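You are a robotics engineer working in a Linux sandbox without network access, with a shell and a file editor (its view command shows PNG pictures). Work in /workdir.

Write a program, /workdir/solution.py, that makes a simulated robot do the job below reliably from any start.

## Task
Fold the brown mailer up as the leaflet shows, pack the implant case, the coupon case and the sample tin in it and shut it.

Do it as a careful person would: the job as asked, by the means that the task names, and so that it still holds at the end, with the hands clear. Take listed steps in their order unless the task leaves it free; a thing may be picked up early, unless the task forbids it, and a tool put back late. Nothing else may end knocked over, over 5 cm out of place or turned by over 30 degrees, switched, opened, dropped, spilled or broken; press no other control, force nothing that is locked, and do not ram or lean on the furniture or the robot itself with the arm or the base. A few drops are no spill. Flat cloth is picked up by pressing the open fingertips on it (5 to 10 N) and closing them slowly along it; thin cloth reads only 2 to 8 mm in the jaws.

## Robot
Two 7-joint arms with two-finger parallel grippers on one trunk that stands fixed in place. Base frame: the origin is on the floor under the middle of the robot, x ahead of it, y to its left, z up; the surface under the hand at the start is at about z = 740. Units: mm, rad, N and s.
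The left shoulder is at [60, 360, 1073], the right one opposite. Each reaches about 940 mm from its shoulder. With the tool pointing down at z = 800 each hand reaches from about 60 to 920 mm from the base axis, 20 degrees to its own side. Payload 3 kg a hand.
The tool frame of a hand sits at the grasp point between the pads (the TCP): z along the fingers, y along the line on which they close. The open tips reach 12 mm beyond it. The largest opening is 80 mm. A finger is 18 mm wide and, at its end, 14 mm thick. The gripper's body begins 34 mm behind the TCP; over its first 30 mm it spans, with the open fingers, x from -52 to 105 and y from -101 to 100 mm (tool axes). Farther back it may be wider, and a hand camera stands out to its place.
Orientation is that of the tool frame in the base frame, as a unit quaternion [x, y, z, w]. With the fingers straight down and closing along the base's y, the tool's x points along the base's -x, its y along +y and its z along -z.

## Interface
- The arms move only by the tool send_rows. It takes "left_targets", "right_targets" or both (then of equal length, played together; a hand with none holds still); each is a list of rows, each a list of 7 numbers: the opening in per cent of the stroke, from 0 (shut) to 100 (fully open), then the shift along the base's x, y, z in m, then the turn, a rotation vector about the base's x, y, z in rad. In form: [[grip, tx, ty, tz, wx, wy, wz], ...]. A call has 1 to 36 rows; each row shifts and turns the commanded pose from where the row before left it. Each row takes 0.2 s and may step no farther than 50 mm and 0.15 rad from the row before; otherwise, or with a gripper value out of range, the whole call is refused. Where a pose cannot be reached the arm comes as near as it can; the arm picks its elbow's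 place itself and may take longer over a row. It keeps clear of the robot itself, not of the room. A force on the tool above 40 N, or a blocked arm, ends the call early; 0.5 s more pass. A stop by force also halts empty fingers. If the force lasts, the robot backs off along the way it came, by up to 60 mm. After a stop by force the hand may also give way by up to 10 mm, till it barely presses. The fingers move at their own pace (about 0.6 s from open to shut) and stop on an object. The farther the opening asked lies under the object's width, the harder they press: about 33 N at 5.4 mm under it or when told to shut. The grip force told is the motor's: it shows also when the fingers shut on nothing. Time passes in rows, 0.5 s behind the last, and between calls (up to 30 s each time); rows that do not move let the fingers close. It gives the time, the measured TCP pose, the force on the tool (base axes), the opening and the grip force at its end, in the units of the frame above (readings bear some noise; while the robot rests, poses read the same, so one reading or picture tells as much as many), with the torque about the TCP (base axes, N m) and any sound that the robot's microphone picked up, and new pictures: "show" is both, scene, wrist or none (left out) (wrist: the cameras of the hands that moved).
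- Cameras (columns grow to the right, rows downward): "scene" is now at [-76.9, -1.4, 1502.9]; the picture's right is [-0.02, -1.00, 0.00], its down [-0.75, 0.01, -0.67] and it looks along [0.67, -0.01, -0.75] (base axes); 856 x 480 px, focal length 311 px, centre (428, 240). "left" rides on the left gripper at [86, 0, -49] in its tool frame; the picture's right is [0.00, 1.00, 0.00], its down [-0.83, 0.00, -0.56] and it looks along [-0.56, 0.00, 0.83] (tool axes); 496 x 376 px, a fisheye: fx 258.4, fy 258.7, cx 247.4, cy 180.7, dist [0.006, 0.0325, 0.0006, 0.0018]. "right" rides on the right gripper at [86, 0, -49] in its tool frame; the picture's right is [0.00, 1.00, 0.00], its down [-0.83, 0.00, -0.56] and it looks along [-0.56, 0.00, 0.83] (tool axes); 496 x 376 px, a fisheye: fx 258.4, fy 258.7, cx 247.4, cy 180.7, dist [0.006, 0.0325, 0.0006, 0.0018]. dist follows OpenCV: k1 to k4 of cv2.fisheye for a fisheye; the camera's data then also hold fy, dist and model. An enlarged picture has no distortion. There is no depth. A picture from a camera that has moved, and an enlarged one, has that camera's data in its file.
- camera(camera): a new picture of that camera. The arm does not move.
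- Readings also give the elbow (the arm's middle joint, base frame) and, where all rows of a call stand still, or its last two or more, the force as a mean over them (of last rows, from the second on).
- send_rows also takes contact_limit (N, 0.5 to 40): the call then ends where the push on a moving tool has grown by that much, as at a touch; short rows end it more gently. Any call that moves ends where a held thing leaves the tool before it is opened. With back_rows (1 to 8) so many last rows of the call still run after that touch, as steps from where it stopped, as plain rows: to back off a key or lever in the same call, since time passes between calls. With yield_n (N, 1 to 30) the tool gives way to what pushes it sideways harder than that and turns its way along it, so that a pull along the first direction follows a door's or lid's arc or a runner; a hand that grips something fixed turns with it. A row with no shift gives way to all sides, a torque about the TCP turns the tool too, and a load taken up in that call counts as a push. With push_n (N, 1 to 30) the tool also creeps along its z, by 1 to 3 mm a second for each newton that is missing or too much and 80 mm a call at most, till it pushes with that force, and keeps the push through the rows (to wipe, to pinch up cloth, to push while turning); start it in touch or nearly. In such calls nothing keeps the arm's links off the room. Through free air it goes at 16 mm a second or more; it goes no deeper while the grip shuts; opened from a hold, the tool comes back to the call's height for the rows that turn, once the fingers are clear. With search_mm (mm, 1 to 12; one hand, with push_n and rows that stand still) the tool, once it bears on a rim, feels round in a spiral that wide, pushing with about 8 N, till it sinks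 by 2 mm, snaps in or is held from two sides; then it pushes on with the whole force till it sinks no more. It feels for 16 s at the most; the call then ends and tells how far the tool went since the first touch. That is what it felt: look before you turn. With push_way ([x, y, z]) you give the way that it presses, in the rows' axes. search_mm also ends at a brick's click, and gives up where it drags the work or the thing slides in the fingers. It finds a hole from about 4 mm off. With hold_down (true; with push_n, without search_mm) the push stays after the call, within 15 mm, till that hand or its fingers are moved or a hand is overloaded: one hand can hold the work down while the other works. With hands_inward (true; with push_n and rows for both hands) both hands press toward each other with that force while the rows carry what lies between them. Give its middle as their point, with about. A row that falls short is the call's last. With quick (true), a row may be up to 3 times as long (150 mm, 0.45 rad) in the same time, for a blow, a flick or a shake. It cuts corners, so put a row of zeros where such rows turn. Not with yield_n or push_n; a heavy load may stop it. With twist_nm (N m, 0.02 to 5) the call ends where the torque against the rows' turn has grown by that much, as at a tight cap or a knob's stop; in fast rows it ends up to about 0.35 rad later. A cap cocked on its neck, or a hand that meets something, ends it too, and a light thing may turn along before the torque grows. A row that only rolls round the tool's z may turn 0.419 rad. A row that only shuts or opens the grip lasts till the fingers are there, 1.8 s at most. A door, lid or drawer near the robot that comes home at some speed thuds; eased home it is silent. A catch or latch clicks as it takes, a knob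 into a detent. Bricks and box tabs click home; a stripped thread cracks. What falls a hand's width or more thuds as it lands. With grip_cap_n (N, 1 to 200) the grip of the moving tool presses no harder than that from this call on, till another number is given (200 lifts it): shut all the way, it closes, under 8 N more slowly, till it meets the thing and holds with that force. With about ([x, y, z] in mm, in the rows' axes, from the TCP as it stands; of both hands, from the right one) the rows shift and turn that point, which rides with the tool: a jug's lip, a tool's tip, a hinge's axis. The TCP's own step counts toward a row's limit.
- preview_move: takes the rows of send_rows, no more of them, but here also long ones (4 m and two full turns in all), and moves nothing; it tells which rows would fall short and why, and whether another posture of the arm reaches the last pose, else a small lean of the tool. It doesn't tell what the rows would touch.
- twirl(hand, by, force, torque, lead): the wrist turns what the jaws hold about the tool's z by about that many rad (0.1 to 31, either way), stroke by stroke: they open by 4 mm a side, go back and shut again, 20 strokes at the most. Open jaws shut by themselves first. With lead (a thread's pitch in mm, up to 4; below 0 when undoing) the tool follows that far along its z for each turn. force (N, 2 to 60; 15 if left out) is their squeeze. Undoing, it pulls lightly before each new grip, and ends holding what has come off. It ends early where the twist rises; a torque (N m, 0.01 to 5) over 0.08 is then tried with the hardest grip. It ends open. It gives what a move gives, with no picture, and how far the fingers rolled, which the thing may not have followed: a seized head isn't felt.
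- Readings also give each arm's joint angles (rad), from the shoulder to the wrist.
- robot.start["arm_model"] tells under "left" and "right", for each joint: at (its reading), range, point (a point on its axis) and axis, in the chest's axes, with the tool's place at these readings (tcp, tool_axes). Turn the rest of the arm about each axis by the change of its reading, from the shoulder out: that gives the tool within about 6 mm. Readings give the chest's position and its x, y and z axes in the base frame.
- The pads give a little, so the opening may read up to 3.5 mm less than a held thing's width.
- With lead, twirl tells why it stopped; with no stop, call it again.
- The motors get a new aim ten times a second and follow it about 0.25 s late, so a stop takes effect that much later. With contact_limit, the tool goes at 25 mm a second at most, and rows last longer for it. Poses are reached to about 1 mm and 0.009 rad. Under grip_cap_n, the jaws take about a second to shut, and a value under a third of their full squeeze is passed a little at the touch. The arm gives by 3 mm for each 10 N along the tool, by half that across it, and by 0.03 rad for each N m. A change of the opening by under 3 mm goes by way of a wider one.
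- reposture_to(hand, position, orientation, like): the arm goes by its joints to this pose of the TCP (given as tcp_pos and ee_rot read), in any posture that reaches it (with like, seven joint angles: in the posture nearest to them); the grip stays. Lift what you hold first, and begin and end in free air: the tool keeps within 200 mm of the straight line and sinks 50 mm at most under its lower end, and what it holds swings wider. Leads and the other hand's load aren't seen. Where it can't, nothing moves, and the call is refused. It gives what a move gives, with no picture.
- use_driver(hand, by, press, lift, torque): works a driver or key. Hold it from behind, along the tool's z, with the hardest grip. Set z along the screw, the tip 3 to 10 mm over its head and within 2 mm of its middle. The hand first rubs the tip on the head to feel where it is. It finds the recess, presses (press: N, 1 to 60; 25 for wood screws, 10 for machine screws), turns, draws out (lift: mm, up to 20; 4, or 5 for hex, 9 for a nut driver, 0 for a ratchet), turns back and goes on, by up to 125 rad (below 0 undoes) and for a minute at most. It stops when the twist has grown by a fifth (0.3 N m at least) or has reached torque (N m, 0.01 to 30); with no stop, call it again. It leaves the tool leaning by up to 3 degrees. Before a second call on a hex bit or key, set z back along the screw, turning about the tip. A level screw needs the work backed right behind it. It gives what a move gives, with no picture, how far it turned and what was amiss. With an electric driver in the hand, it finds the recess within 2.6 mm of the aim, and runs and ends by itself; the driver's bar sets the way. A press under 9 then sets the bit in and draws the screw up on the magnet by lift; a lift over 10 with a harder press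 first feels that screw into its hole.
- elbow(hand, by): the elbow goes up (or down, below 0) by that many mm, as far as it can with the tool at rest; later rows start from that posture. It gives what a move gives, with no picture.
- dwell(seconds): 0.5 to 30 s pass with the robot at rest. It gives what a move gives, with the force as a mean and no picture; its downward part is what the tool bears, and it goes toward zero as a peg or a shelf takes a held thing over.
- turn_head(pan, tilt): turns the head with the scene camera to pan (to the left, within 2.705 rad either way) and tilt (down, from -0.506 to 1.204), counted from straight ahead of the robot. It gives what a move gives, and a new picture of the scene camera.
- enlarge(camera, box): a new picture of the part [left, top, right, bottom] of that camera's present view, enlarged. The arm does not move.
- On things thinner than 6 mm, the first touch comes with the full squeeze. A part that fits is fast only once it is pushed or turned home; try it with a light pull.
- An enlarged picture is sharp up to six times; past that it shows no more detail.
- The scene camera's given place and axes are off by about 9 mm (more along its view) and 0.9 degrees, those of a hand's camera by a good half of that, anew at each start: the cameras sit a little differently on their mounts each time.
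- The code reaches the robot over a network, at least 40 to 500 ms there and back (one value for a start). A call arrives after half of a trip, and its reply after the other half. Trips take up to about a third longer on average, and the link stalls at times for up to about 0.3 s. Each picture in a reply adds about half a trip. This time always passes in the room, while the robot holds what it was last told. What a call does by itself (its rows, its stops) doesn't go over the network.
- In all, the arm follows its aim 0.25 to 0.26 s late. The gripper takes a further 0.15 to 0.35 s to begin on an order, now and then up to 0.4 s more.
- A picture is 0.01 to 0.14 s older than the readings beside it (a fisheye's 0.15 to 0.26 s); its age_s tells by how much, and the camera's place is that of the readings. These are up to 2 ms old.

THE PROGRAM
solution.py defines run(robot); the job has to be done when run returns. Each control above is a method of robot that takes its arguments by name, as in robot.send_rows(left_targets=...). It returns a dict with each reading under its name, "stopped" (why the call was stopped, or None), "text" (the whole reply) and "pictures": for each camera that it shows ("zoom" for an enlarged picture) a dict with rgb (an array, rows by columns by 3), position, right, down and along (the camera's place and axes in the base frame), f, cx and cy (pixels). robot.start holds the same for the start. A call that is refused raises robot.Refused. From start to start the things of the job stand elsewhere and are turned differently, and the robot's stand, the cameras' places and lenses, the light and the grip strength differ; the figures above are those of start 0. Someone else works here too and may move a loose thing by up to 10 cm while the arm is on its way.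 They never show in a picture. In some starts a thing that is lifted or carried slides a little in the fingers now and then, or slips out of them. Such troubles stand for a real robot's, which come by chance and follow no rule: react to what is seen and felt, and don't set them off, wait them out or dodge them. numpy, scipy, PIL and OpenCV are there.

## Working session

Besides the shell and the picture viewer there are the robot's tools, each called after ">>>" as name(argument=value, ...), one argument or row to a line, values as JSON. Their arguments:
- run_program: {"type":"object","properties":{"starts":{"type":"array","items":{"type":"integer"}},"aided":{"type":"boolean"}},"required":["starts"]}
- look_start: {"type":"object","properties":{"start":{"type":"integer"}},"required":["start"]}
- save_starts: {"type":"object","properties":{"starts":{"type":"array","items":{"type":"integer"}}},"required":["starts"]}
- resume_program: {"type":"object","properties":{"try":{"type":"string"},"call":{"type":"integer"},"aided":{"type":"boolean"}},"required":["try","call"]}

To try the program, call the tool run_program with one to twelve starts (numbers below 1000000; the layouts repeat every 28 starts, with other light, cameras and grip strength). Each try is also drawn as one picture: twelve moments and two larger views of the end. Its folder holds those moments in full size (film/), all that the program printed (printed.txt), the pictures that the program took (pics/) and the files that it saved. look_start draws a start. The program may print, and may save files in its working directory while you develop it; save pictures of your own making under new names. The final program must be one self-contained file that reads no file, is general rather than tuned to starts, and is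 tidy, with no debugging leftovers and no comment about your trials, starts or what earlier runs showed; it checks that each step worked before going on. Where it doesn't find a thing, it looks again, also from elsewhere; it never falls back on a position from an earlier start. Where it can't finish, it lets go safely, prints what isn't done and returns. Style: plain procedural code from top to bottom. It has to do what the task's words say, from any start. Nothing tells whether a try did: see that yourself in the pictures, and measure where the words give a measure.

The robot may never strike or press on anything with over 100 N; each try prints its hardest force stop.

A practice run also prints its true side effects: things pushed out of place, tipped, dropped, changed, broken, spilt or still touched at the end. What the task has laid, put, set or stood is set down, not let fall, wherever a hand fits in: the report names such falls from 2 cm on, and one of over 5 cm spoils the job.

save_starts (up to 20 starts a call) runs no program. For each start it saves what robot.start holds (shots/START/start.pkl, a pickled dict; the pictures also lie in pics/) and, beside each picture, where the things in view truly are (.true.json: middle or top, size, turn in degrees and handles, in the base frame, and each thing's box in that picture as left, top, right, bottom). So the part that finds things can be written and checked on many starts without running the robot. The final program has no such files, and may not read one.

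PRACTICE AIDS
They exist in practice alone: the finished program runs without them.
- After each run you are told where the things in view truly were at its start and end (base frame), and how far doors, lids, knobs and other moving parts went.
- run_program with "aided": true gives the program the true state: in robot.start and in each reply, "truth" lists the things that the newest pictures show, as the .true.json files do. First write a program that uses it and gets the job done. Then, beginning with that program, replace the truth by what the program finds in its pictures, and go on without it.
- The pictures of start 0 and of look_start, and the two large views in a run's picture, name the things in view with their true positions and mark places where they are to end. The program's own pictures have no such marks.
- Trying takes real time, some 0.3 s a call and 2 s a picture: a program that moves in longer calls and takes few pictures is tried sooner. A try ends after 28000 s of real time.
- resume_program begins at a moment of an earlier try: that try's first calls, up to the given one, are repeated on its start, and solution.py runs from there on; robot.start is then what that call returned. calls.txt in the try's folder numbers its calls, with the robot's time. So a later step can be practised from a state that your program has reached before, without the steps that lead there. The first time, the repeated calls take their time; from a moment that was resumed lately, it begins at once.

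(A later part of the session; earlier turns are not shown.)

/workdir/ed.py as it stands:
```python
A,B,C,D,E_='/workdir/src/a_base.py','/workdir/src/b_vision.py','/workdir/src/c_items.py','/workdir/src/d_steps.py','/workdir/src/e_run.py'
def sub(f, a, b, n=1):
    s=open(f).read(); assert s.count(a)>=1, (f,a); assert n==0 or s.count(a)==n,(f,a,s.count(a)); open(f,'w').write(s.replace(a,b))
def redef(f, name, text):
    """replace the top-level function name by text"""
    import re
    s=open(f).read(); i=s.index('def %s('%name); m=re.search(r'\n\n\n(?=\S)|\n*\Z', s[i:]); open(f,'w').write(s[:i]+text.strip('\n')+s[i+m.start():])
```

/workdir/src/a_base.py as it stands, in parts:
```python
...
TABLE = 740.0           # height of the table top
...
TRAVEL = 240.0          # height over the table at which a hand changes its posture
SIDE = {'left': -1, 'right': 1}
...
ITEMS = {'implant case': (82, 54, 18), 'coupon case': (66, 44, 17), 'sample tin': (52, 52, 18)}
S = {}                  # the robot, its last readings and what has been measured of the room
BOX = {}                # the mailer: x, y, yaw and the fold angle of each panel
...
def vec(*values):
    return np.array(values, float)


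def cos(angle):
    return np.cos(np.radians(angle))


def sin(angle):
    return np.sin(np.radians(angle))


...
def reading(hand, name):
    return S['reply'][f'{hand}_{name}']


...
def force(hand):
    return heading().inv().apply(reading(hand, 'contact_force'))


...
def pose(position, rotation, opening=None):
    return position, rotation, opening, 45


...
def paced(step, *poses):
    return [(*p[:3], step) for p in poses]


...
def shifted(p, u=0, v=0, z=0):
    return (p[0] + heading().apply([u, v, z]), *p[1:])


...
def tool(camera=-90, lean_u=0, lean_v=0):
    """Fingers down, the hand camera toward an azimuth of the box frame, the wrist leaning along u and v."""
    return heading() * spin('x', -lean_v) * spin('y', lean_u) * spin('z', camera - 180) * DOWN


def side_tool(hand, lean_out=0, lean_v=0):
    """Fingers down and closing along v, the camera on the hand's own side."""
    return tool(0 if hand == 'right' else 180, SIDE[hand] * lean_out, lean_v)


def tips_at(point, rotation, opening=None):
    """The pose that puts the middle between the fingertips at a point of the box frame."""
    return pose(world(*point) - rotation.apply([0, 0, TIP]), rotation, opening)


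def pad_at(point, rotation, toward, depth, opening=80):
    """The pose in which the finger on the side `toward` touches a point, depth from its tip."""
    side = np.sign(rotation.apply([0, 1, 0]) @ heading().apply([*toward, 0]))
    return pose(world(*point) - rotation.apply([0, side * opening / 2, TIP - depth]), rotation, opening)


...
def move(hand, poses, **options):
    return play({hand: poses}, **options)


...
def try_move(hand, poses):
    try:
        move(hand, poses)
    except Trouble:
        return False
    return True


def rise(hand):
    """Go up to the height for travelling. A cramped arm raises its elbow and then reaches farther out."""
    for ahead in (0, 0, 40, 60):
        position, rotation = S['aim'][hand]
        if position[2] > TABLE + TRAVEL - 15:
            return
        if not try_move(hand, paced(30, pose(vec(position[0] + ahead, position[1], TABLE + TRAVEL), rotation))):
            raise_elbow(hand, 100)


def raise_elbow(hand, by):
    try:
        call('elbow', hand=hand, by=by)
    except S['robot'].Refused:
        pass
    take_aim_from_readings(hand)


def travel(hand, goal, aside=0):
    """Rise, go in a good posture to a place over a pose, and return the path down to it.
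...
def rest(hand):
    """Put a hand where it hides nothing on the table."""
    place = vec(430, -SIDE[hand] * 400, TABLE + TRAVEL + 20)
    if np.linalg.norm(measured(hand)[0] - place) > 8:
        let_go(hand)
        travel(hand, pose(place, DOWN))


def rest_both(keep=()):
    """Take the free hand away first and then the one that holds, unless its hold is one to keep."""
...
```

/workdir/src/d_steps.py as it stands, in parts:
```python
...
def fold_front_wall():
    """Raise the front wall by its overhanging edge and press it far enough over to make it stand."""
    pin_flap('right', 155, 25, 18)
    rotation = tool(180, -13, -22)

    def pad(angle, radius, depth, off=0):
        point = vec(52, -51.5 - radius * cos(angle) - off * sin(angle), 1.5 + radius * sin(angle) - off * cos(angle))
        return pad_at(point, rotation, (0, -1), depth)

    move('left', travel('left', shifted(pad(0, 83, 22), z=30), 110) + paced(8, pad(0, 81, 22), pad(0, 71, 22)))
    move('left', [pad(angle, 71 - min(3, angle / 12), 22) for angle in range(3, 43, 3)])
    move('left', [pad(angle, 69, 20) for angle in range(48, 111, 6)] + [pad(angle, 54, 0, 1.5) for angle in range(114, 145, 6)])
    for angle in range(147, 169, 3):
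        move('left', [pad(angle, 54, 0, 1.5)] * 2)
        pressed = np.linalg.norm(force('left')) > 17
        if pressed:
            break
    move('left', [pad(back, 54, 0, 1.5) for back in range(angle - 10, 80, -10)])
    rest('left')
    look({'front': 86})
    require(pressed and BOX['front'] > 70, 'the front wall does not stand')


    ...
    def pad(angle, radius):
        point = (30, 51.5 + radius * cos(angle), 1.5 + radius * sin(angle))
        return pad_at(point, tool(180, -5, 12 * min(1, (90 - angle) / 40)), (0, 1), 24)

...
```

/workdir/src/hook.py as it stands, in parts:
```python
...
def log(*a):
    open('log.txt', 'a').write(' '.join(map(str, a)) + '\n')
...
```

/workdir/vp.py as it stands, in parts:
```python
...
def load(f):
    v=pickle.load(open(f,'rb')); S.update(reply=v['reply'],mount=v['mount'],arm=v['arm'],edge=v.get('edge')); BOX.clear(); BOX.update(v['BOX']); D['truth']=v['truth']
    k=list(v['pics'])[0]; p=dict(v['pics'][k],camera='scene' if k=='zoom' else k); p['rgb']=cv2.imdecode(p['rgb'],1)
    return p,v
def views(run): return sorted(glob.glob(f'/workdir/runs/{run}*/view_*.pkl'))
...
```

```bash
cd /workdir && W=130 ./lg 092_start0 4 5 | sed -n 8,20p;  W=130 ./lg 092_start0 21 | grep -v "rise\|try_move\|repost"
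```

```text
 share 0.87/308 at 472 51 -90 err u0.3 v-1.2 yaw0.3 B=19/20
#87 fold_front_wall:1080 repost |l [-53.1 -89.5 228.3] F[0. -0.2 0.6] w79.9 |r [155.2 0.5 5. ] F[0.3 -5.6 24.6] w59.5
#88 fold_front_wall:1080 |l [56.8 -77.8 -3.2] F[0.4 -0.1 0. ] w79.9 |r [155.1 0.8 4.9] F[0.1 -5.6 24.2] w59.5
#89 fold_front_wall:1081 |l [56.6 -60.6 42.1] F[-2.6 -7.5 0.8] w79.8 |r [154.7 2. 5.1] F[-0.9 -0.3 24. ] w59.5
#90 fold_front_wall:1082 |l [52.2 26. 52.6] F[0.7 -4.7 7.5] w79.8 |r [154.5 2.1 5. ] F[-1.5 0.5 24.5] w59.5
#91 fold_front_wall:1084 |l [52.4 27.5 51.1] F[0.2 -5.3 8.8] w79.8 |r [154.5 2.1 5. ] F[-1.4 0.4 25.1] w59.5
#92 fold_front_wall:1084 |l [52.3 29. 49. ] F[0.2 -5. 11.3] w79.7 |r [154.5 2.1 5. ] F[-1.3 0.2 25. ] w59.5
#93 fold_front_wall:1084 |l [52.5 30. 47.7] F[0.6 -6.7 11.5] w79.9 |r [154.5 2.1 5. ] F[-1.7 1.1 25.2] w59.5
#94 fold_front_wall:1084 |l [52.6 30.9 46. ] F[-1.9 -5.2 16.6] w79.8 |r [154.5 2.2 5. ] F[-1.4 1.3 23.8] w59.5
#95 fold_front_wall:1088 |l [51. -19.7 70.1] F[-0.7 -0.4 1.2] w79.9 |r [154.5 2.2 5. ] F[-1.8 0.7 25.6] w59.5
#96 try_move:345 |l [51.3 -19.4 82.3] F[1.6 0.1 0.4] w79.8 |r [154.5 2.2 5. ] F[-1.6 -0.3 23.9] w59.5
#97 try_move:345 |l [51. -19.7 92.1] F[0.7 0.1 -0.6] w79.8 |r [154.5 2.2 5. ] F[-2.2 -1.5 26.6] w59.5 > ['left hand out of reach, 
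 !! a pose was out of reach
== step 21 shut the lid call 359 real 795
 share 0.86/353 at 500 2 -92 err u0.6 v-1.3 yaw-0.2 eFL=89/90 oL=90/90 tL=91/94 iL=88/85 eFR=89/81 eBR=89/84 oR=90/90 tR=91/94 iR=
#362 pinch_lid:1126 |l [-76.2 124. 112.1] F[0.2 -0.1 0.6] w79.7 |r [403.7 -57.9 247.7] F[-0.2 -0.2 0.4] w60.2
#363 pinch_lid:1127 |l [-76.5 124. 113.4] F[-1.1 -2.2 3.8] w2.6 |r [403.8 -57.9 247.7] F[-1.5 -0.1 -0.1] w60.2
#364 shut_lid:1434 |l [-76.2 55.6 151.2] F[1.2 -0.3 11.7] w2.6 |r [403.8 -58.1 247.8] F[0.1 0.1 -0.4] w60.2
#366 pinch_wing:1392 |l [-76.2 55.5 151.1] F[2.4 -0.7 11.4] w2.6 |r [119.9 116.4 130.7] F[-0.5 -0.5 0.1] w56.2
#367 pinch_wing:1394 |l [-77.2 55.7 151.1] F[-0.5 0.1 10.6] w2.6 |r [58.8 53.4 130.5] F[0.5 -0.9 -0.6] w5.1
#368 release_lid:1132 |l [-77.9 56.1 150.9] F[-0.2 0.3 0.2] w48.3 |r [58.6 54.3 130.3] F[0.1 -0.1 0.4] w5.1
#369 release_lid:1133 |l [-152.6 54.6 210.3] F[-0.1 -1.1 -0.9] w48.3 |r [58.7 54.2 130.3] F[1.2 0. -0.7] w5.1
#372 pinch_wing:1392 |l [-120.8 116.9 131.2] F[-0.1 -0.1 -1. ] w56.3 |r [58.5 54.2 130.3] F[0.2 0.2 -0.6] w5
#373 pinch_wing:1394 |l [-59.1 51.2 130.6] F[-0.4 3.6 -0.6] w9.9 |r [57.9 52.4 130.3] F[0.2 -3.1 0.3] w5.2
#374 release_wing:1401 |l [-171.2 52.2 131.2] F[0.8 0.6 -0.6] w50.1 |r [58.2 53.7 130.4] F[0.4 0.3 0.4] w5
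#377 bend_tuck:1421 |l [-5.5 109.7 209.8] F[1.2 0.4 1.1] w43.7 |r [58.1 53.6 130.4] F[1.1 -1.1 0.9] w5
#378 bend_tuck:1422 |l [-5.3 37.9 150.3] F[-0.9 1. 3.7] w41.2 |r [58.2 53.5 130.3] F[0.7 -0.7 -0.2] w5
#379 release_wing:1401 |l [-5.4 36.4 149.2] F[-1.4 -2.2 3.5] w41.3 |r [170.9 52.7 130.4] F[-0. 0.3 0.1] w50.4
#382 shut_lid:1445 |l [-5.8 -16.9 95. ] F[0.4 0.5 2.2] w43.3 |r [403.5 -57.6 248.1] F[0.4 1.2 0.4] w50.4
#383 shut_lid:1446 |l [-4.8 -33. 77.6] F[1.2 -0.7 1.8] w48.2 |r [403.5 -57.7 248.1] F[-0.6 -0. 0.3] w50.4
#384 shut_lid:1447 |l [-4.9 -33.3 73.6] F[1.7 -0.6 1.9] w48.2 |r [403.5 -57.7 248.1] F[-0.1 -0.7 -0.1] w50.4
 share 0.96/224 at 503 4 -93 err u0.2 v-0.8 yaw0 eFL=89/90 eBL=90/90 wL=89/90 oL=90/90 tL=90/94 iL=89/85 eFR=89/82 wR=103/100 oR=9
```

```bash
cd /workdir && python3 - <<'E'
exec(open('/workdir/ed.py').read())
sub(D,'''    move('left', [pad(back, 54, 0, 1.5) for back in range(angle - 10, 80, -10)])
''','''    clear = shifted(pad(85, 54, 0, 1.5), z=22)
    move('left', [pad(back, 54, 0, 1.5) for back in range(angle - 10, 80, -10)] + paced(25, clear, shifted(clear, u=-110, z=30)))
''')
sub(D,"np.linalg.norm(force('left')) > 17","np.linalg.norm(force('left')) > 18.5")
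sub(D,"range(147, 169, 3)","range(148, 171, 2)")
redef(A,'rise','''
def rise(hand):
    """Go up to the height for travelling. A cramped arm raises its elbow, and then slants ahead and to its own side."""
    for slant in (0, 0, 50, 70):
        (x, y, z), rotation = S['aim'][hand]
        if z > TABLE + TRAVEL - 15:
            return
        if not try_move(hand, paced(30, pose(vec(x + slant, y - SIDE[hand] * slant, TABLE + TRAVEL), rotation))):
            raise_elbow(hand, 100)
''')
E
./mk hook
```

```text
(no output)
```

>>> run_program(
  starts=[1,2,3,4,6,10],
  aided=true,
)

```text
start 1: the program ran to its end; ended at 249 s after 131 calls; force stops 0; side effects: none; picture: runs/093_start1/film.png
truly, at the start (base frame, mm): brown mailer middle [415.0, 44.0, 741.0], turned -87.0 degrees; implant case middle [334.0, 316.0, 749.0], turned 72.0 degrees; brown mailer inside top [419.0, 45.0, 743.0], turned -87.0 degrees; coupon case middle [433.0, -270.0, 748.0], turned 51.0 degrees; sample tin middle [537.0, -147.0, 749.0], turned -161.0 degrees; brown mailer right inner wall middle [425.0, -158.0, 741.0], turned to -0.0 degrees (shut 90.0, open 0.0); brown mailer right wall top middle [424.0, -121.0, 741.0], turned to -0.0 degrees (shut 90.0, open 0.0); brown mailer right back ear middle [505.0, -64.0, 741.0], turned to 0.0 degrees (shut 90.0, open 0.0); brown mailer right outer wall middle [422.0, -83.0, 741.0], turned to -0.0 degrees (shut 90.0, open 0.0); brown mailer right lid wing middle [590.0, -54.0, 741.0], turned to 0.0 degrees (shut 90.0, open 0.0); brown mailer left lid wing middle [579.0, 160.0, 741.0], turned to 0.0 degrees (shut 90.0, open 0.0); brown mailer left back ear middle [494.0, 161.0, 741.0], turned to 0.0 degrees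 (shut 90.0, open 0.0); brown mailer right front ear middle [336.0, -72.0, 741.0], turned to -0.0 degrees (shut 90.0, open 0.0); brown mailer tuck flap middle [666.0, 57.0, 741.0], turned to -0.0 degrees (shut 90.0, open 0.0); brown mailer lid middle [585.0, 53.0, 741.0], turned to -0.0 degrees (shut 90.0, open 0.0); brown mailer left inner wall middle [405.0, 247.0, 741.0], turned to -0.0 degrees (shut 90.0, open 0.0)
truly, at the end (base frame, mm): brown mailer middle [331.0, 51.0, 759.0], turned -90.0 degrees; implant case middle [419.0, 425.0, 749.0], turned -1.0 degrees; brown mailer inside top [336.0, 51.0, 759.0], turned -90.0 degrees; coupon case middle [441.0, -381.0, 748.0], turned 0.0 degrees; sample tin middle [581.0, -245.0, 749.0], turned -161.0 degrees; brown mailer left inner wall middle [330.0, 254.0, 759.0], turned to 0.0 degrees (shut 90.0, open 0.0); brown mailer left wall top middle [330.0, 217.0, 759.0], turned to 0.0 degrees (shut 90.0, open 0.0); brown mailer left outer wall middle [330.0, 179.0, 759.0], turned to 0.1 degrees (shut 90.0, open 0.0); brown mailer left front ear middle [271.0, 163.0, 807.0], turned to 0.1 degrees (shut 90.0, open 0.0); brown mailer left back ear middle [412.0, 164.0, 742.0], turned to 0.4 degrees (shut 90.0, open 0.0); brown mailer right inner wall middle [333.0, -152.0, 759.0], turned to 0.0 degrees (shut 90.0, open 0.0); brown mailer left lid wing middle [497.0, 160.0, 742.0], turned to -0.0 degrees (shut 90.0, open 0.0); brown mailer right wall top middle [333.0, -115.0, 759.0], turned to 0.6 degrees (shut 90.0, open 0.0); brown mailer right outer wall middle [332.0, -77.0, 759.0], turned to -0.0 degrees (shut 90.0, open 0.0); brown mailer right front ear middle [274.0, -62.0, 808.0], turned to 1.2 degrees (shut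 90.0, open 0.0); brown mailer right back ear middle [414.0, -61.0, 742.0], turned to 0.5 degrees (shut 90.0, open 0.0)
truly, parts that move: brown mailer right inner wall turns from 90 (shut) to 0 (open) degrees: -0 at the start, -0 to -0 on the way, 0 at the end; brown mailer right wall top turns from 90 (shut) to 0 (open) degrees: -0 at the start, -0 to 2 on the way, 0.6 at the end; brown mailer right back ear turns from 90 (shut) to 0 (open) degrees: 0 at the start, 0 to 0.5 on the way, 0.5 at the end; brown mailer right outer wall turns from 90 (shut) to 0 (open) degrees: -0 at the start, -1.3 to 0.3 on the way, -0 at the end; brown mailer right lid wing turns from 90 (shut) to 0 (open) degrees: 0 at the start, 0 to 0.3 on the way, 0.3 at the end; brown mailer left lid wing turns from 90 (shut) to 0 (open) degrees: 0 at the start, 0 to 0 on the way, -0 at the end; brown mailer left back ear turns from 90 (shut) to 0 (open) degrees: 0 at the start, 0 to 0.5 on the way, 0.4 at the end; brown mailer right front ear turns from 90 (shut) to 0 (open) degrees: -0 at the start, -0 to 1.4 on the way, 1.2 at the end
Trying to fold the front wall: a pose was out of reach.
Trying to fold the front wall: a pose was out of reach.
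Not done: I could not fold the front wall (the mailer does not look as it should), nor do the steps after it.

start 2: the program ran to its end; ended at 190 s after 95 calls; force stops 0; side effects: none; picture: runs/093_start2/film.png
truly, at the start (base frame, mm): brown mailer middle [434.0, -125.0, 741.0], turned -68.0 degrees; implant case middle [415.0, 258.0, 749.0], turned 120.0 degrees; brown mailer inside top [437.0, -124.0, 743.0], turned -68.0 degrees; coupon case middle [505.0, -458.0, 748.0], turned -38.0 degrees; sample tin middle [626.0, -309.0, 749.0], turned 70.0 degrees; brown mailer left back ear middle [471.0, 11.0, 741.0], turned to 0.0 degrees (shut 90.0, open 0.0); brown mailer left lid wing middle [552.0, 37.0, 741.0], turned to 0.0 degrees (shut 90.0, open 0.0); brown mailer left wall top middle [373.0, 29.0, 741.0], turned to -0.0 degrees (shut 90.0, open 0.0); brown mailer left outer wall middle [387.0, -6.0, 741.0], turned to -0.0 degrees (shut 90.0, open 0.0); brown mailer left inner wall middle [359.0, 64.0, 741.0], turned to -0.0 degrees (shut 90.0, open 0.0); brown mailer back wall middle [514.0, -93.0, 741.0], turned to -0.0 degrees (shut 90.0, open 0.0); brown mailer lid middle [592.0, -62.0, 741.0], turned to -0.0 degrees (shut 90.0, open 0.0); brown mailer right inner wall middle [508.0, -314.0, 741.0], turned to -0.0 degrees (shut 90.0, open 0.0); brown mailer right wall top middle [494.0, -279.0, 741.0], turned to -0.0 degrees (shut 90.0, open 0.0); brown mailer right outer wall middle [481.0, -244.0, 741.0], turned to -0.0 degrees (shut 90.0, open 0.0); brown mailer left front ear middle [314.0, -51.0, 741.0], turned to -0.0 degrees (shut 90.0, open 0.0)
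truly, at the end (base frame, mm): brown mailer middle [378.0, 58.0, 758.0], turned -91.0 degrees; implant case middle [461.0, 380.0, 749.0], turned 179.0 degrees; brown mailer inside top [382.0, 58.0, 759.0], turned -91.0 degrees; coupon case middle [505.0, -458.0, 748.0], turned -38.0 degrees; sample tin middle [626.0, -309.0, 749.0], turned 70.0 degrees; brown mailer left inner wall middle [380.0, 260.0, 759.0], turned to -0.5 degrees (shut 90.0, open 0.0); brown mailer left wall top middle [380.0, 224.0, 759.0], turned to -0.5 degrees (shut 90.0, open 0.0); brown mailer left front ear middle [310.0, 171.0, 801.0], turned to 0.5 degrees (shut 90.0, open 0.0); brown mailer left outer wall middle [379.0, 186.0, 759.0], turned to 0.5 degrees (shut 90.0, open 0.0); brown mailer left back ear middle [461.0, 169.0, 742.0], turned to 0.1 degrees (shut 90.0, open 0.0); brown mailer right inner wall middle [376.0, -145.0, 759.0], turned to 0.9 degrees (shut 90.0, open 0.0); brown mailer left lid wing middle [546.0, 163.0, 742.0], turned to 0.1 degrees (shut 90.0, open 0.0); brown mailer right wall top middle [376.0, -108.0, 759.0], turned to 0.4 degrees (shut 90.0, open 0.0); brown mailer right outer wall middle [377.0, -70.0, 759.0], turned to -0.0 degrees (shut 90.0, open 0.0); brown mailer front wall middle [308.0, 58.0, 802.0], turned to 32.3 degrees (shut 90.0, open 0.0); brown mailer right front ear middle [309.0, -54.0, 802.0], turned to 5.3 degrees (shut 90.0, open 0.0)
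truly, parts that move: brown mailer left back ear turns from 90 (shut) to 0 (open) degrees: 0 at the start, 0 to 0.1 on the way, 0.1 at the end; brown mailer left lid wing turns from 90 (shut) to 0 (open) degrees: 0 at the start, 0 to 0.1 on the way, 0.1 at the end; brown mailer left wall top turns from 90 (shut) to 0 (open) degrees: -0 at the start, -9 to 0.4 on the way, -0.5 at the end; brown mailer left outer wall turns from 90 (shut) to 0 (open) degrees: -0 at the start, -0 to 9.1 on the way, 0.5 at the end; brown mailer left inner wall turns from 90 (shut) to 0 (open) degrees: -0 at the start, -2.9 to 0.1 on the way, -0.5 at the end; brown mailer back wall turns from 90 (shut) to 0 (open) degrees: -0 at the start, -2.7 to 56.2 on the way, 18.8 at the end; brown mailer lid turns from 90 (shut) to 0 (open) degrees: -0 at the start, -1 to 11.1 on the way, -0.2 at the end; brown mailer right inner wall turns from 90 (shut) to 0 (open) degrees: -0 at the start, -0 to 1 on the way, 0.9 at the end
Trying to fold the front wall: a pose was out of reach.
Not done: I could not fold the front wall (the mailer does not look as it should), nor do the steps after it.

start 3: the program ran to its end; ended at 245 s after 111 calls; force stops 0; side effects: none; picture: runs/093_start3/film.png
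truly, at the start (base frame, mm): brown mailer middle [482.0, 165.0, 741.0], turned -117.0 degrees; implant case middle [550.0, 508.0, 749.0], turned 137.0 degrees; brown mailer inside top [486.0, 163.0, 743.0], turned -117.0 degrees; coupon case middle [488.0, -122.0, 748.0], turned 92.0 degrees; sample tin middle [522.0, -339.0, 749.0], turned 122.0 degrees; brown mailer left front ear middle [458.0, 304.0, 741.0], turned to -0.0 degrees (shut 90.0, open 0.0); brown mailer front wall middle [406.0, 204.0, 741.0], turned to 0.0 degrees (shut 90.0, open 0.0); brown mailer left outer wall middle [540.0, 279.0, 741.0], turned to -0.0 degrees (shut 90.0, open 0.0); brown mailer left wall top middle [557.0, 313.0, 741.0], turned to -0.0 degrees (shut 90.0, open 0.0); brown mailer left inner wall middle [574.0, 346.0, 741.0], turned to -0.0 degrees (shut 90.0, open 0.0); brown mailer left back ear middle [609.0, 227.0, 741.0], turned to 0.0 degrees (shut 90.0, open 0.0); brown mailer back wall middle [559.0, 126.0, 741.0], turned to -0.0 degrees (shut 90.0, open 0.0); brown mailer right front ear middle [356.0, 103.0, 741.0], turned to -0.0 degrees (shut 90.0, open 0.0); brown mailer right lid wing middle [585.0, -8.0, 741.0], turned to 0.0 degrees (shut 90.0, open 0.0); brown mailer right outer wall middle [424.0, 51.0, 741.0], turned to -0.0 degrees (shut 90.0, open 0.0); brown mailer tuck flap middle [706.0, 51.0, 741.0], turned to -0.0 degrees (shut 90.0, open 0.0)
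truly, at the end (base frame, mm): brown mailer middle [430.0, 50.0, 759.0], turned -90.0 degrees; implant case middle [550.0, 508.0, 749.0], turned 137.0 degrees; brown mailer inside top [434.0, 50.0, 759.0], turned -90.0 degrees; coupon case middle [607.0, -261.0, 748.0], turned -180.0 degrees; sample tin middle [522.0, -339.0, 749.0], turned 122.0 degrees; brown mailer left inner wall middle [430.0, 253.0, 759.0], turned to 0.1 degrees (shut 90.0, open 0.0); brown mailer left wall top middle [430.0, 216.0, 759.0], turned to 0.2 degrees (shut 90.0, open 0.0); brown mailer left front ear middle [366.0, 163.0, 805.0], turned to 1.1 degrees (shut 90.0, open 0.0); brown mailer left outer wall middle [430.0, 178.0, 759.0], turned to 0.0 degrees (shut 90.0, open 0.0); brown mailer right inner wall middle [429.0, -152.0, 759.0], turned to -0.0 degrees (shut 90.0, open 0.0); brown mailer left back ear middle [512.0, 163.0, 742.0], turned to 0.3 degrees (shut 90.0, open 0.0); brown mailer right wall top middle [429.0, -115.0, 759.0], turned to 0.8 degrees (shut 90.0, open 0.0); brown mailer left lid wing middle [597.0, 157.0, 742.0], turned to 0.2 degrees (shut 90.0, open 0.0); brown mailer right front ear middle [365.0, -62.0, 805.0], turned to 0.6 degrees (shut 90.0, open 0.0); brown mailer right outer wall middle [429.0, -78.0, 759.0], turned to -0.0 degrees (shut 90.0, open 0.0); brown mailer front wall middle [365.0, 51.0, 806.0], turned to 42.7 degrees (shut 90.0, open 0.0)
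truly, parts that move: brown mailer left front ear turns from 90 (shut) to 0 (open) degrees: -0 at the start, -0 to 1.2 on the way, 1.1 at the end; brown mailer front wall turns from 90 (shut) to 0 (open) degrees: 0 at the start, -6 to 74.2 on the way, 42.7 at the end; brown mailer left outer wall turns from 90 (shut) to 0 (open) degrees: -0 at the start, -0 to 0.2 on the way, 0 at the end; brown mailer left wall top turns from 90 (shut) to 0 (open) degrees: -0 at the start, -0 to 0.2 on the way, 0.2 at the end; brown mailer left inner wall turns from 90 (shut) to 0 (open) degrees: -0 at the start, -0 to 0.1 on the way, 0.1 at the end; brown mailer left back ear turns from 90 (shut) to 0 (open) degrees: 0 at the start, 0 to 0.3 on the way, 0.3 at the end; brown mailer back wall turns from 90 (shut) to 0 (open) degrees: -0 at the start, -2.5 to 56.7 on the way, 19.3 at the end; brown mailer right front ear turns from 90 (shut) to 0 (open) degrees: -0 at the start, -0 to 0.6 on the way, 0.6 at the end
Trying to slide the blank to the table's edge: a pose was out of reach.
Trying to fold the front wall: a pose was out of reach.
Not done: I could not fold the front wall (the mailer does not look as it should), nor do the steps after it.

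start 4: the program ran to its end; ended at 307 s after 142 calls; force stops 0; side effects: none; picture: runs/093_start4/film.png
truly, at the start (base frame, mm): brown mailer middle [414.0, 40.0, 741.0], turned -64.0 degrees; implant case middle [417.0, 318.0, 749.0], turned -158.0 degrees; brown mailer inside top [418.0, 41.0, 743.0], turned -64.0 degrees; coupon case middle [356.0, -285.0, 748.0], turned 89.0 degrees; sample tin middle [401.0, -400.0, 749.0], turned -127.0 degrees; brown mailer lid middle [568.0, 113.0, 741.0], turned to -0.0 degrees (shut 90.0, open 0.0); brown mailer back wall middle [492.0, 77.0, 741.0], turned to -0.0 degrees (shut 90.0, open 0.0); brown mailer left lid wing middle [521.0, 210.0, 741.0], turned to 0.0 degrees (shut 90.0, open 0.0); brown mailer tuck flap middle [640.0, 148.0, 741.0], turned to -0.0 degrees (shut 90.0, open 0.0); brown mailer left back ear middle [441.0, 178.0, 741.0], turned to 0.0 degrees (shut 90.0, open 0.0); brown mailer right lid wing middle [614.0, 16.0, 741.0], turned to 0.0 degrees (shut 90.0, open 0.0); brown mailer right back ear middle [539.0, -25.0, 741.0], turned to 0.0 degrees (shut 90.0, open 0.0); brown mailer right inner wall middle [502.0, -143.0, 741.0], turned to -0.0 degrees (shut 90.0, open 0.0); brown mailer left outer wall middle [359.0, 155.0, 741.0], turned to -0.0 degrees (shut 90.0, open 0.0); brown mailer right wall top middle [486.0, -110.0, 741.0], turned to -0.0 degrees (shut 90.0, open 0.0); brown mailer right outer wall middle [470.0, -76.0, 741.0], turned to -0.0 degrees (shut 90.0, open 0.0)
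truly, at the end (base frame, mm): brown mailer middle [317.0, 51.0, 750.0], turned -90.0 degrees; implant case middle [419.0, 426.0, 749.0], turned -179.0 degrees; brown mailer inside top [322.0, 51.0, 751.0], turned -90.0 degrees; coupon case middle [501.0, -335.0, 748.0], turned 0.0 degrees; sample tin middle [401.0, -400.0, 749.0], turned -127.0 degrees; brown mailer left inner wall middle [317.0, 254.0, 751.0], turned to -0.0 degrees (shut 90.0, open 0.0); brown mailer left wall top middle [317.0, 217.0, 750.0], turned to 0.2 degrees (shut 90.0, open 0.0); brown mailer left lid wing middle [485.0, 159.0, 752.0], turned to 0.1 degrees (shut 90.0, open 0.0); brown mailer left back ear middle [401.0, 164.0, 742.0], turned to 0.1 degrees (shut 90.0, open 0.0); brown mailer left outer wall middle [317.0, 179.0, 750.0], turned to 0.0 degrees (shut 90.0, open 0.0); brown mailer right inner wall middle [318.0, -152.0, 751.0], turned to 0.0 degrees (shut 90.0, open 0.0); brown mailer left front ear middle [234.0, 163.0, 764.0], turned to 0.0 degrees (shut 90.0, open 0.0); brown mailer right wall top middle [318.0, -115.0, 750.0], turned to 0.3 degrees (shut 90.0, open 0.0); brown mailer right outer wall middle [318.0, -77.0, 750.0], turned to -0.0 degrees (shut 90.0, open 0.0); brown mailer right back ear middle [402.0, -61.0, 742.0], turned to 0.2 degrees (shut 90.0, open 0.0); brown mailer right lid wing middle [486.0, -56.0, 752.0], turned to 0.2 degrees (shut 90.0, open 0.0)
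truly, parts that move: brown mailer lid turns from 90 (shut) to 0 (open) degrees: -0 at the start, -1.5 to 36.7 on the way, 12.8 at the end; brown mailer back wall turns from 90 (shut) to 0 (open) degrees: -0 at the start, -3.2 to 35.1 on the way, 9.5 at the end; brown mailer left lid wing turns from 90 (shut) to 0 (open) degrees: 0 at the start, 0 to 0.1 on the way, 0.1 at the end; brown mailer tuck flap turns from 90 (shut) to 0 (open) degrees: -0 at the start, -0 to 6.6 on the way, 1.2 at the end; brown mailer left back ear turns from 90 (shut) to 0 (open) degrees: 0 at the start, 0 to 0.8 on the way, 0.1 at the end; brown mailer right lid wing turns from 90 (shut) to 0 (open) degrees: 0 at the start, 0 to 0.2 on the way, 0.2 at the end; brown mailer right back ear turns from 90 (shut) to 0 (open) degrees: 0 at the start, 0 to 0.2 on the way, 0.2 at the end; brown mailer right inner wall turns from 90 (shut) to 0 (open) degrees: -0 at the start, -0 to -0 on the way, 0 at the end
Trying to fold the front wall: a pose was out of reach.
Trying to fold the front wall: a pose was out of reach.
Trying to fold the front wall: a pose was out of reach.
Not done: I could not fold the front wall (a pose was out of reach), nor do the steps after it.

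start 6: the program ran to its end; ended at 198 s after 111 calls; force stops 0; side effects: none; picture: runs/093_start6/film.png
truly, at the start (base frame, mm): brown mailer middle [517.0, 119.0, 741.0], turned -36.0 degrees; implant case middle [422.0, 420.0, 749.0], turned 44.0 degrees; brown mailer inside top [520.0, 122.0, 743.0], turned -36.0 degrees; coupon case middle [374.0, -243.0, 748.0], turned -114.0 degrees; sample tin middle [455.0, -145.0, 749.0], turned 100.0 degrees; brown mailer right front ear middle [558.0, -16.0, 741.0], turned to -0.0 degrees (shut 90.0, open 0.0); brown mailer left back ear middle [477.0, 254.0, 741.0], turned to 0.0 degrees (shut 90.0, open 0.0); brown mailer left outer wall middle [414.0, 195.0, 741.0], turned to -0.0 degrees (shut 90.0, open 0.0); brown mailer left wall top middle [384.0, 217.0, 741.0], turned to -0.0 degrees (shut 90.0, open 0.0); brown mailer left inner wall middle [354.0, 239.0, 741.0], turned to -0.0 degrees (shut 90.0, open 0.0); brown mailer right inner wall middle [680.0, -1.0, 741.0], turned to -0.0 degrees (shut 90.0, open 0.0); brown mailer right wall top middle [651.0, 20.0, 741.0], turned to -0.0 degrees (shut 90.0, open 0.0); brown mailer left lid wing middle [532.0, 319.0, 741.0], turned to 0.0 degrees (shut 90.0, open 0.0); brown mailer right outer wall middle [620.0, 43.0, 741.0], turned to -0.0 degrees (shut 90.0, open 0.0); brown mailer back wall middle [568.0, 188.0, 741.0], turned to -0.0 degrees (shut 90.0, open 0.0); brown mailer left front ear middle [376.0, 118.0, 741.0], turned to -0.0 degrees (shut 90.0, open 0.0)
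truly, at the end (base frame, mm): brown mailer middle [377.0, 49.0, 758.0], turned -91.0 degrees; implant case middle [422.0, 420.0, 749.0], turned 44.0 degrees; brown mailer inside top [381.0, 49.0, 758.0], turned -91.0 degrees; coupon case middle [402.0, -349.0, 748.0], turned -180.0 degrees; sample tin middle [598.0, -230.0, 749.0], turned 99.0 degrees; brown mailer left inner wall middle [379.0, 252.0, 758.0], turned to -0.3 degrees (shut 90.0, open 0.0); brown mailer left wall top middle [379.0, 215.0, 758.0], turned to -0.1 degrees (shut 90.0, open 0.0); brown mailer left front ear middle [309.0, 163.0, 801.0], turned to 0.0 degrees (shut 90.0, open 0.0); brown mailer left outer wall middle [378.0, 177.0, 758.0], turned to 0.2 degrees (shut 90.0, open 0.0); brown mailer right inner wall middle [375.0, -154.0, 759.0], turned to 0.3 degrees (shut 90.0, open 0.0); brown mailer left back ear middle [460.0, 161.0, 742.0], turned to 0.6 degrees (shut 90.0, open 0.0); brown mailer left lid wing middle [545.0, 155.0, 742.0], turned to -0.0 degrees (shut 90.0, open 0.0); brown mailer right wall top middle [375.0, -117.0, 758.0], turned to 0.3 degrees (shut 90.0, open 0.0); brown mailer right outer wall middle [376.0, -79.0, 758.0], turned to -0.0 degrees (shut 90.0, open 0.0); brown mailer right front ear middle [307.0, -63.0, 801.0], turned to 1.0 degrees (shut 90.0, open 0.0); brown mailer front wall middle [307.0, 50.0, 802.0], turned to 33.6 degrees (shut 90.0, open 0.0)
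truly, parts that move: brown mailer right front ear turns from 90 (shut) to 0 (open) degrees: -0 at the start, -0 to 1 on the way, 1 at the end; brown mailer left back ear turns from 90 (shut) to 0 (open) degrees: 0 at the start, 0 to 0.8 on the way, 0.6 at the end; brown mailer left outer wall turns from 90 (shut) to 0 (open) degrees: -0 at the start, -0 to 0.2 on the way, 0.2 at the end; brown mailer left wall top turns from 90 (shut) to 0 (open) degrees: -0 at the start, -0.1 to -0 on the way, -0.1 at the end; brown mailer left inner wall turns from 90 (shut) to 0 (open) degrees: -0 at the start, -0.3 to -0 on the way, -0.3 at the end; brown mailer right inner wall turns from 90 (shut) to 0 (open) degrees: -0 at the start, -0 to 0.3 on the way, 0.3 at the end; brown mailer right wall top turns from 90 (shut) to 0 (open) degrees: -0 at the start, -0 to 1.1 on the way, 0.3 at the end; brown mailer left lid wing turns from 90 (shut) to 0 (open) degrees: 0 at the start, 0 to 0 on the way, -0 at the end
Trying to fold the front wall: a pose was out of reach.
Not done: I could not fold the front wall (the mailer does not look as it should), nor do the steps after it.

start 10: the program ran to its end; ended at 75 s after 37 calls; force stops 0; side effects: none; picture: runs/093_start10/film.png
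truly, at the start (base frame, mm): brown mailer middle [368.0, -82.0, 741.0], turned -82.0 degrees; implant case middle [516.0, 245.0, 749.0], turned 65.0 degrees; brown mailer inside top [372.0, -82.0, 743.0], turned -82.0 degrees; coupon case middle [310.0, -315.0, 748.0], turned 10.0 degrees; sample tin middle [475.0, -467.0, 749.0], turned -140.0 degrees; brown mailer left lid wing middle [523.0, 46.0, 741.0], turned to 0.0 degrees (shut 90.0, open 0.0); brown mailer left back ear middle [437.0, 40.0, 741.0], turned to 0.0 degrees (shut 90.0, open 0.0); brown mailer left outer wall middle [352.0, 45.0, 741.0], turned to -0.0 degrees (shut 90.0, open 0.0); brown mailer left wall top middle [347.0, 82.0, 741.0], turned to -0.0 degrees (shut 90.0, open 0.0); brown mailer lid middle [537.0, -60.0, 741.0], turned to -0.0 degrees (shut 90.0, open 0.0); brown mailer back wall middle [454.0, -71.0, 741.0], turned to -0.0 degrees (shut 90.0, open 0.0); brown mailer left inner wall middle [342.0, 119.0, 741.0], turned to -0.0 degrees (shut 90.0, open 0.0); brown mailer right inner wall middle [395.0, -283.0, 741.0], turned to -0.0 degrees (shut 90.0, open 0.0); brown mailer tuck flap middle [617.0, -49.0, 741.0], turned to -0.0 degrees (shut 90.0, open 0.0); brown mailer right wall top middle [390.0, -247.0, 741.0], turned to -0.0 degrees (shut 90.0, open 0.0); brown mailer left front ear middle [270.0, 18.0, 741.0], turned to -0.0 degrees (shut 90.0, open 0.0)
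truly, at the end (base frame, mm): brown mailer middle [368.0, -82.0, 741.0], turned -82.0 degrees; implant case middle [516.0, 245.0, 749.0], turned 65.0 degrees; brown mailer inside top [372.0, -82.0, 743.0], turned -82.0 degrees; coupon case middle [310.0, -315.0, 748.0], turned 10.0 degrees; sample tin middle [475.0, -467.0, 749.0], turned -140.0 degrees; brown mailer right inner wall middle [395.0, -283.0, 741.0], turned to -0.0 degrees (shut 90.0, open 0.0); brown mailer right wall top middle [390.0, -247.0, 741.0], turned to -0.0 degrees (shut 90.0, open 0.0); brown mailer right outer wall middle [385.0, -209.0, 741.0], turned to -0.0 degrees (shut 90.0, open 0.0); brown mailer right back ear middle [467.0, -183.0, 741.0], turned to 0.0 degrees (shut 90.0, open 0.0); brown mailer right front ear middle [299.0, -205.0, 741.0], turned to -0.0 degrees (shut 90.0, open 0.0); brown mailer right lid wing middle [551.0, -167.0, 741.0], turned to 0.0 degrees (shut 90.0, open 0.0); brown mailer left inner wall middle [342.0, 119.0, 741.0], turned to -0.0 degrees (shut 90.0, open 0.0); brown mailer left wall top middle [347.0, 82.0, 741.0], turned to -0.0 degrees (shut 90.0, open 0.0); brown mailer back wall middle [454.0, -71.0, 741.0], turned to -0.0 degrees (shut 90.0, open 0.0); brown mailer front wall middle [283.0, -94.0, 741.0], turned to 0.0 degrees (shut 90.0, open 0.0); brown mailer lid middle [537.0, -60.0, 741.0], turned to -0.0 degrees (shut 90.0, open 0.0)
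truly, parts that move: brown mailer left lid wing turns from 90 (shut) to 0 (open) degrees: 0 at the start, 0 to 0 on the way, 0 at the end; brown mailer left back ear turns from 90 (shut) to 0 (open) degrees: 0 at the start, 0 to 0 on the way, 0 at the end; brown mailer left outer wall turns from 90 (shut) to 0 (open) degrees: -0 at the start, -0 to -0 on the way, -0 at the end; brown mailer left wall top turns from 90 (shut) to 0 (open) degrees: -0 at the start, -0 to -0 on the way, -0 at the end; brown mailer lid turns from 90 (shut) to 0 (open) degrees: -0 at the start, -0 to -0 on the way, -0 at the end; brown mailer back wall turns from 90 (shut) to 0 (open) degrees: -0 at the start, -0 to -0 on the way, -0 at the end; brown mailer left inner wall turns from 90 (shut) to 0 (open) degrees: -0 at the start, -0 to -0 on the way, -0 at the end; brown mailer right inner wall turns from 90 (shut) to 0 (open) degrees: -0 at the start, -0 to -0 on the way, -0 at the end
Trying to slide the blank to the table's edge: a pose was out of reach.
Trying to slide the blank to the table's edge: a pose was out of reach.
Trying to slide the blank to the table's edge: a pose was out of reach.
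Not done: I could not slide the blank to the table's edge (a pose was out of reach), nor do the steps after it.
```

```bash
cd /workdir && for s in 1 2 3 4 6 10; do echo "## $s"; grep -m2 -B1 'out of reach, app' runs/093_start$s/log.txt | sed -e 's/ t=[0-9]*//' -e 's/  */ /g' -e 's/hand out of reach, approached as far as the arm can//' -e 's/\[ /[/g' | cut -c1-260 | grep -v -e '^--' -e '!!'; done; grep -A3 "step 3" runs/093_start4/log.txt | head -3;  W=130 ./lg 093_start4 3 4 | grep -v "rise\|try_move\|repost" | head -14
```

```text
## 1
#98 fold_front_wall:1080 repost |l [-53.3 -87.7 228.7] F[0.3 0.1 0.4] w80.1 |r [154.8 0.1 5. ] F[-0.3 -2.3 25.8] w59.9
#99 fold_front_wall:1080 |l [57.4 -82. -1.1] F[0.4 0.4 0.4] w80.1 |r [154.7 0.1 5. ] F[-0.3 -2.8 23.1] w59.9 > ["left : row 15 (row 15: the arm would meet the robot's body; short by 5.0 mm and 0.0 rad)"]
#100 try_move:345 |l [57.2 -82.6 11.7] F[-1. -0.4 -0.5] w80.1 |r [154.7 0.1 5. ] F[0.1 -3.3 24. ] w59.9
#101 try_move:345 |l [55.8 -83.1 127.2] F[0.4 -0.8 0.4] w80.1 |r [154.7 0.2 5. ] F[0.2 0.2 22.8] w59.9 > ['left : row 5 (row 5: the arm would meet the other arm; short by 22.0 mm and 0.0 rad)']
## 2
#77 fold_front_wall:1081 |l [57.4 -58.8 42. ] F[-0.7 -5.7 -1.3] w80.0 |r [155.9 0.3 4.9] F[0.7 2.9 24.2] w59.4
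#78 fold_front_wall:1082 |l [56.9 -42.9 58.3] F[-0.8 -3.2 -0.3] w80.0 |r [155.9 0.3 4.9] F[-0.5 1.9 23.7] w59.4 > ["left : row 4 (row 4: the arm would meet the robot's body; short by 7.0 mm and 0.0 rad)"]
#79 try_move:345 |l [57.1 -42.1 67.5] F[-0.1 -2.2 -2.3] w80.0 |r [156. 0.2 4.9] F[-0.3 3.1 23.4] w59.4 > ['left : row 3 (row 3: the arm would meet the other arm; short by 3.0 mm and 0.0 rad)']
## 3
#22 pick:876 |l [-184.1 -154.4 247.8] F[-0.1 -0. -0.1] w80.0 |r [253.9 135.8 31.5] F[0. -0.3 -0.7] w43.2
#23 make_room:931 |l [-184.2 -154.6 247.7] F[0. -0.2 0. ] w80.0 |r [263.6 161.4 31.6] F[0.9 -0.3 -0.7] w43.2 > ['right : row 3 (row 3: joint 7 at its end (1 is at the shoulder); short by 16.0 mm and 0.122 rad)']
#26 try_move:345 |l [-184. -154.5 247.8] F[-0.2 -0.1 -0.9] w80.0 |r [263.9 160.6 20.5] F[-0.2 -0.2 0. ] w53.5
#27 try_move:345 |l [-183.9 -154.4 247.7] F[-0.4 0.3 0.3] w80.0 |r [263.6 163.2 61.4] F[0.1 -0.4 0.6] w53.5 > ['right : row 2 (row 2: joint 7 at its end (1 is at the shoulder); short by 19.0 mm and 0.017 rad)']
## 4
#104 fold_front_wall:1080 repost |l [-53.7 -89.7 228.7] F[0.4 -0. -0.6] w79.7 |r [155.2 0.4 5.2] F[-0.7 -2.1 25.9] w59.6
#105 fold_front_wall:1080 |l [56.2 -86.7 1.9] F[0.7 0.3 -0.3] w79.7 |r [155.2 0.4 5.2] F[0.1 -1.8 23.7] w59.6 > ["left : row 13 (row 13: the arm would meet the robot's body; short by 5.0 mm and 0.0 rad)"]
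#106 try_move:345 |l [57.3 -87.2 14.7] F[0.1 -0.2 0.4] w79.7 |r [155.2 0.4 5.2] F[0.4 -1.4 24.5] w59.6
#107 try_move:345 |l [57.8 -90.2 131.1] F[-0.5 -0.6 0.5] w79.7 |r [155.2 0.4 5.2] F[-0.3 -1.7 22.5] w59.6 > ['left : row 5 (row 5: the arm would meet the other arm; short by 22.0 mm and 0.0 rad)']
## 6
#93 fold_front_wall:1081 |l [56.7 -60.2 41.9] F[-2.4 -6.2 1.3] w80.1 |r [153.7 0.1 5.1] F[-1.4 3. 25.9] w59.5
#94 fold_front_wall:1082 |l [56.4 -37.1 61.4] F[-0.1 -3.6 0.2] w80.1 |r [153.7 0.1 5.1] F[-1.6 2.1 26. ] w59.5 > ['left : row 5 (row 5: the arm would meet the other arm; short by 8.0 mm and 0.0 rad)']
#95 try_move:345 |l [56.4 -37.1 61.4] F[-0.1 -3.5 0. ] w80.1 |r [153.7 0.2 5.1] F[-2. 1.9 26. ] w59.5 > ['left : row 2 (row 2: the arm would meet the other arm; short by 3.0 mm and 0.0 rad)']
## 10
#17 lies_under:855 repost |l [-470.7 126. 247.6] F[-0. -0.1 0.5] w80.1 |r [223.6 -89.3 227.2] F[0.6 -0.1 0. ] w80.0
#18 lies_under:855 |l [-471.6 126.1 247.5] F[-0.3 -0.3 0.3] w80.1 |r [223.7 -89.1 200. ] F[-0.7 0.8 0.1] w80.0 > ["right : row 3 (row 3: the arm would meet the robot's body; short by 6.0 mm and 0.0 rad)"]
#25 lies_under:855 repost |l [-470.8 126. 247.6] F[0.5 0. 0. ] w80.1 |r [223.4 -88.6 227.5] F[-0.4 -0. -0.3] w80.0
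#26 lies_under:855 |l [-471.6 126.3 247.4] F[-0.6 -0.6 -0.7] w80.1 |r [222.9 -89.4 200.2] F[0.1 0.4 0.4] w80.0 > ["right : row 3 (row 3: the arm would meet the robot's body; short by 5.0 mm and 0.0 rad)"]
== step 3 start the back crease call 82 real 132
#83 t=169 look:657 enlarg 
     share 0.85/420 at 322 50 -90 err u-0.2 v-0.0 yaw-0.2  
== step 3 start the back crease call 82 real 132
 share 0.85/420 at 322 50 -90 err u-0.2 v-0 yaw-0.2 
#86 start_back_wall:1037 |l [-25.1 253. 19.2] F[0.2 -0.1 0. ] w79.7 |r [-25.2 -59.1 24. ] F[0.1 -0.7 -0.4] w79.4
#87 start_back_wall:1038 |l [-25.1 252.8 19.4] F[-0.1 0.1 0.3] w79.7 |r [-24.3 -58.8 9.9] F[-1.2 0.4 4. ] w79.3
#88 start_back_wall:1039 |l [-25.3 235.5 21.3] F[-0.2 2.6 -0.7] w80 |r [-23.9 -59.6 9.2] F[-0.4 -2.2 3.4] w79.8
#89 start_back_wall:1040 |l [-25.1 234.6 20.4] F[0.2 0.1 -0.3] w80.1 |r [-25. -57.6 3.7] F[0.6 -0.9 4.1] w79.3
#90 start_back_wall:1041 |l [-25.1 234.6 20.6] F[-0.5 0.3 -0.3] w80.1 |r [-25.3 -57.5 2.8] F[4.6 -0.9 19.3] w79.2
#91 start_back_wall:1049 |l [-25.1 107.7 183.7] F[-0.6 2.3 0.4] w79.8 |r [-25.7 -57.8 2.8] F[4.1 -2.5 21.2] w79.1
#92 start_back_wall:1051 |l [-25.7 218.9 193.4] F[0.4 0.1 -0.4] w79.7 |r [-25.8 -57.7 2.8] F[4.7 -4. 22.2] w79.1
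 share 0.83/267 at 317 51 -90 err u-0.3 v0.1 yaw-0.2 B=9/18
== step 4 fold the front wall call 95 real 169
```

```bash
cd /workdir && cat > /tmp/t.py <<'E'
exec(open('/workdir/vp.py').read())
np.set_printoptions(precision=2)
for f in views('093_start3')[4:9]:
    p,v=load(f); print(f,v['who'],v['reply']['right_tcp_pos'],v['reply']['right_joint angles'])
print(S['arm']['right']['range'].T)
import json
for k in range(14):
    for g in glob.glob(f'/workdir/shots/{k}/pics/*scene.true.json'):
        T=json.load(open(g)); T=T if isinstance(T,list) else T.get('things',T)
        print(k,[(t['name'][:7],t.get('centre',t.get('middle'))[:2],t.get('size')) for t in T if 'mailer' not in t['name'] and t['name'] not in ITEMS])
E
python3 - < /tmp/t.py
```

```text
/workdir/runs/093_start3/view_012.pkl calibrate [430.1, -400.5, 1000.2] [0.541, -0.553, -0.663, 2.707, -0.414, 0.927, 0.208]
/workdir/runs/093_start3/view_013.pkl survey [430.1, -400.5, 1000.2] [0.541, -0.553, -0.663, 2.707, -0.414, 0.927, 0.208]
/workdir/runs/093_start3/view_014.pkl look [430.1, -400.5, 1000.2] [0.541, -0.553, -0.663, 2.707, -0.414, 0.927, 0.208]
/workdir/runs/093_start3/view_015.pkl survey [430.1, -400.5, 1000.2] [0.541, -0.553, -0.663, 2.707, -0.414, 0.927, 0.208]
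/workdir/runs/093_start3/view_016.pkl survey [430.1, -400.5, 1000.2] [0.541, -0.553, -0.663, 2.707, -0.414, 0.927, 0.208]
[[-2.86 -1.73 -2.86  0.1  -2.86 -0.58 -3.65]
 [ 2.86  1.73  2.86  3.04  2.86  3.12  2.08]]
0 []
1 []
2 []
3 []
4 []
5 []
6 []
7 []
8 [('leaflet', [906.0, -31.0], [420.0, 193.0, 265.0])]
9 []
10 []
11 []
12 []
13 []
```

```bash
cd /workdir && cat > /tmp/x.py <<'E'
def rows_for(hand, poses):
    p,R=S['aim'][hand]; out=[]
    for q in poses:
        out.append([100,*((q[0]-p)/1000).tolist(),*(q[1]*R.inv()).as_rotvec().tolist()]); p,R=q[0],q[1]
    return out
def probe(hand, poses):
    t=S['robot'].preview_move(**{hand+'_targets':rows_for(hand,poses)})['text']
    m=re.search(r'\(row (\d+): (.*?); short by ([\d.]+)',t)
    return (int(m.group(1)),m.group(2),float(m.group(3))) if m else None
def measure_room():
    rest_both()
    for x in (320,375,471):
      for y in (-20,50,120):
        for lean in (18,26):
            BOX.update(x=x,y=y,yaw=-90)
            try:
                rest('left')
                move('right',travel('right',tips_at((155,0,30),side_tool('right',lean),60)))
            except Trouble as e: log('P',x,y,lean,'holder',e); continue
            for lu,lv in ((-13,-22),(-20,-22),(-13,-12)):
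                R=tool(180,lu,lv)
                def pad(angle,u,radius=69,depth=20):
                    return pad_at(vec(u,-51.5-radius*cos(angle),26.5+radius*sin(angle)),R,(0,-1),depth)
                try: travel('left',shifted(pad(0,52),z=30),110)
                except Trouble as e: log('P',x,y,lean,lu,lv,'travel',e); continue
                out=[]
                for a in (0,40,80,110,150):
                    r=probe('left',[pad(0,-30),pad(a,-30),pad(a,150)])
                    out.append('free' if r is None else '%d'%(150-r[2])+('' if 'other' in r[1] else r[1][-6:]) if r[0]==3 else 'r%d'%r[0]+r[1][-6:])
                log('P',x,y,lean,lu,lv,*out,'qR',vec(*reading('right','joint angles')) if lu==-20 else '')
    raise SystemExit
E
./mk hook extra=/tmp/x.py
```

```text
(no output)
```

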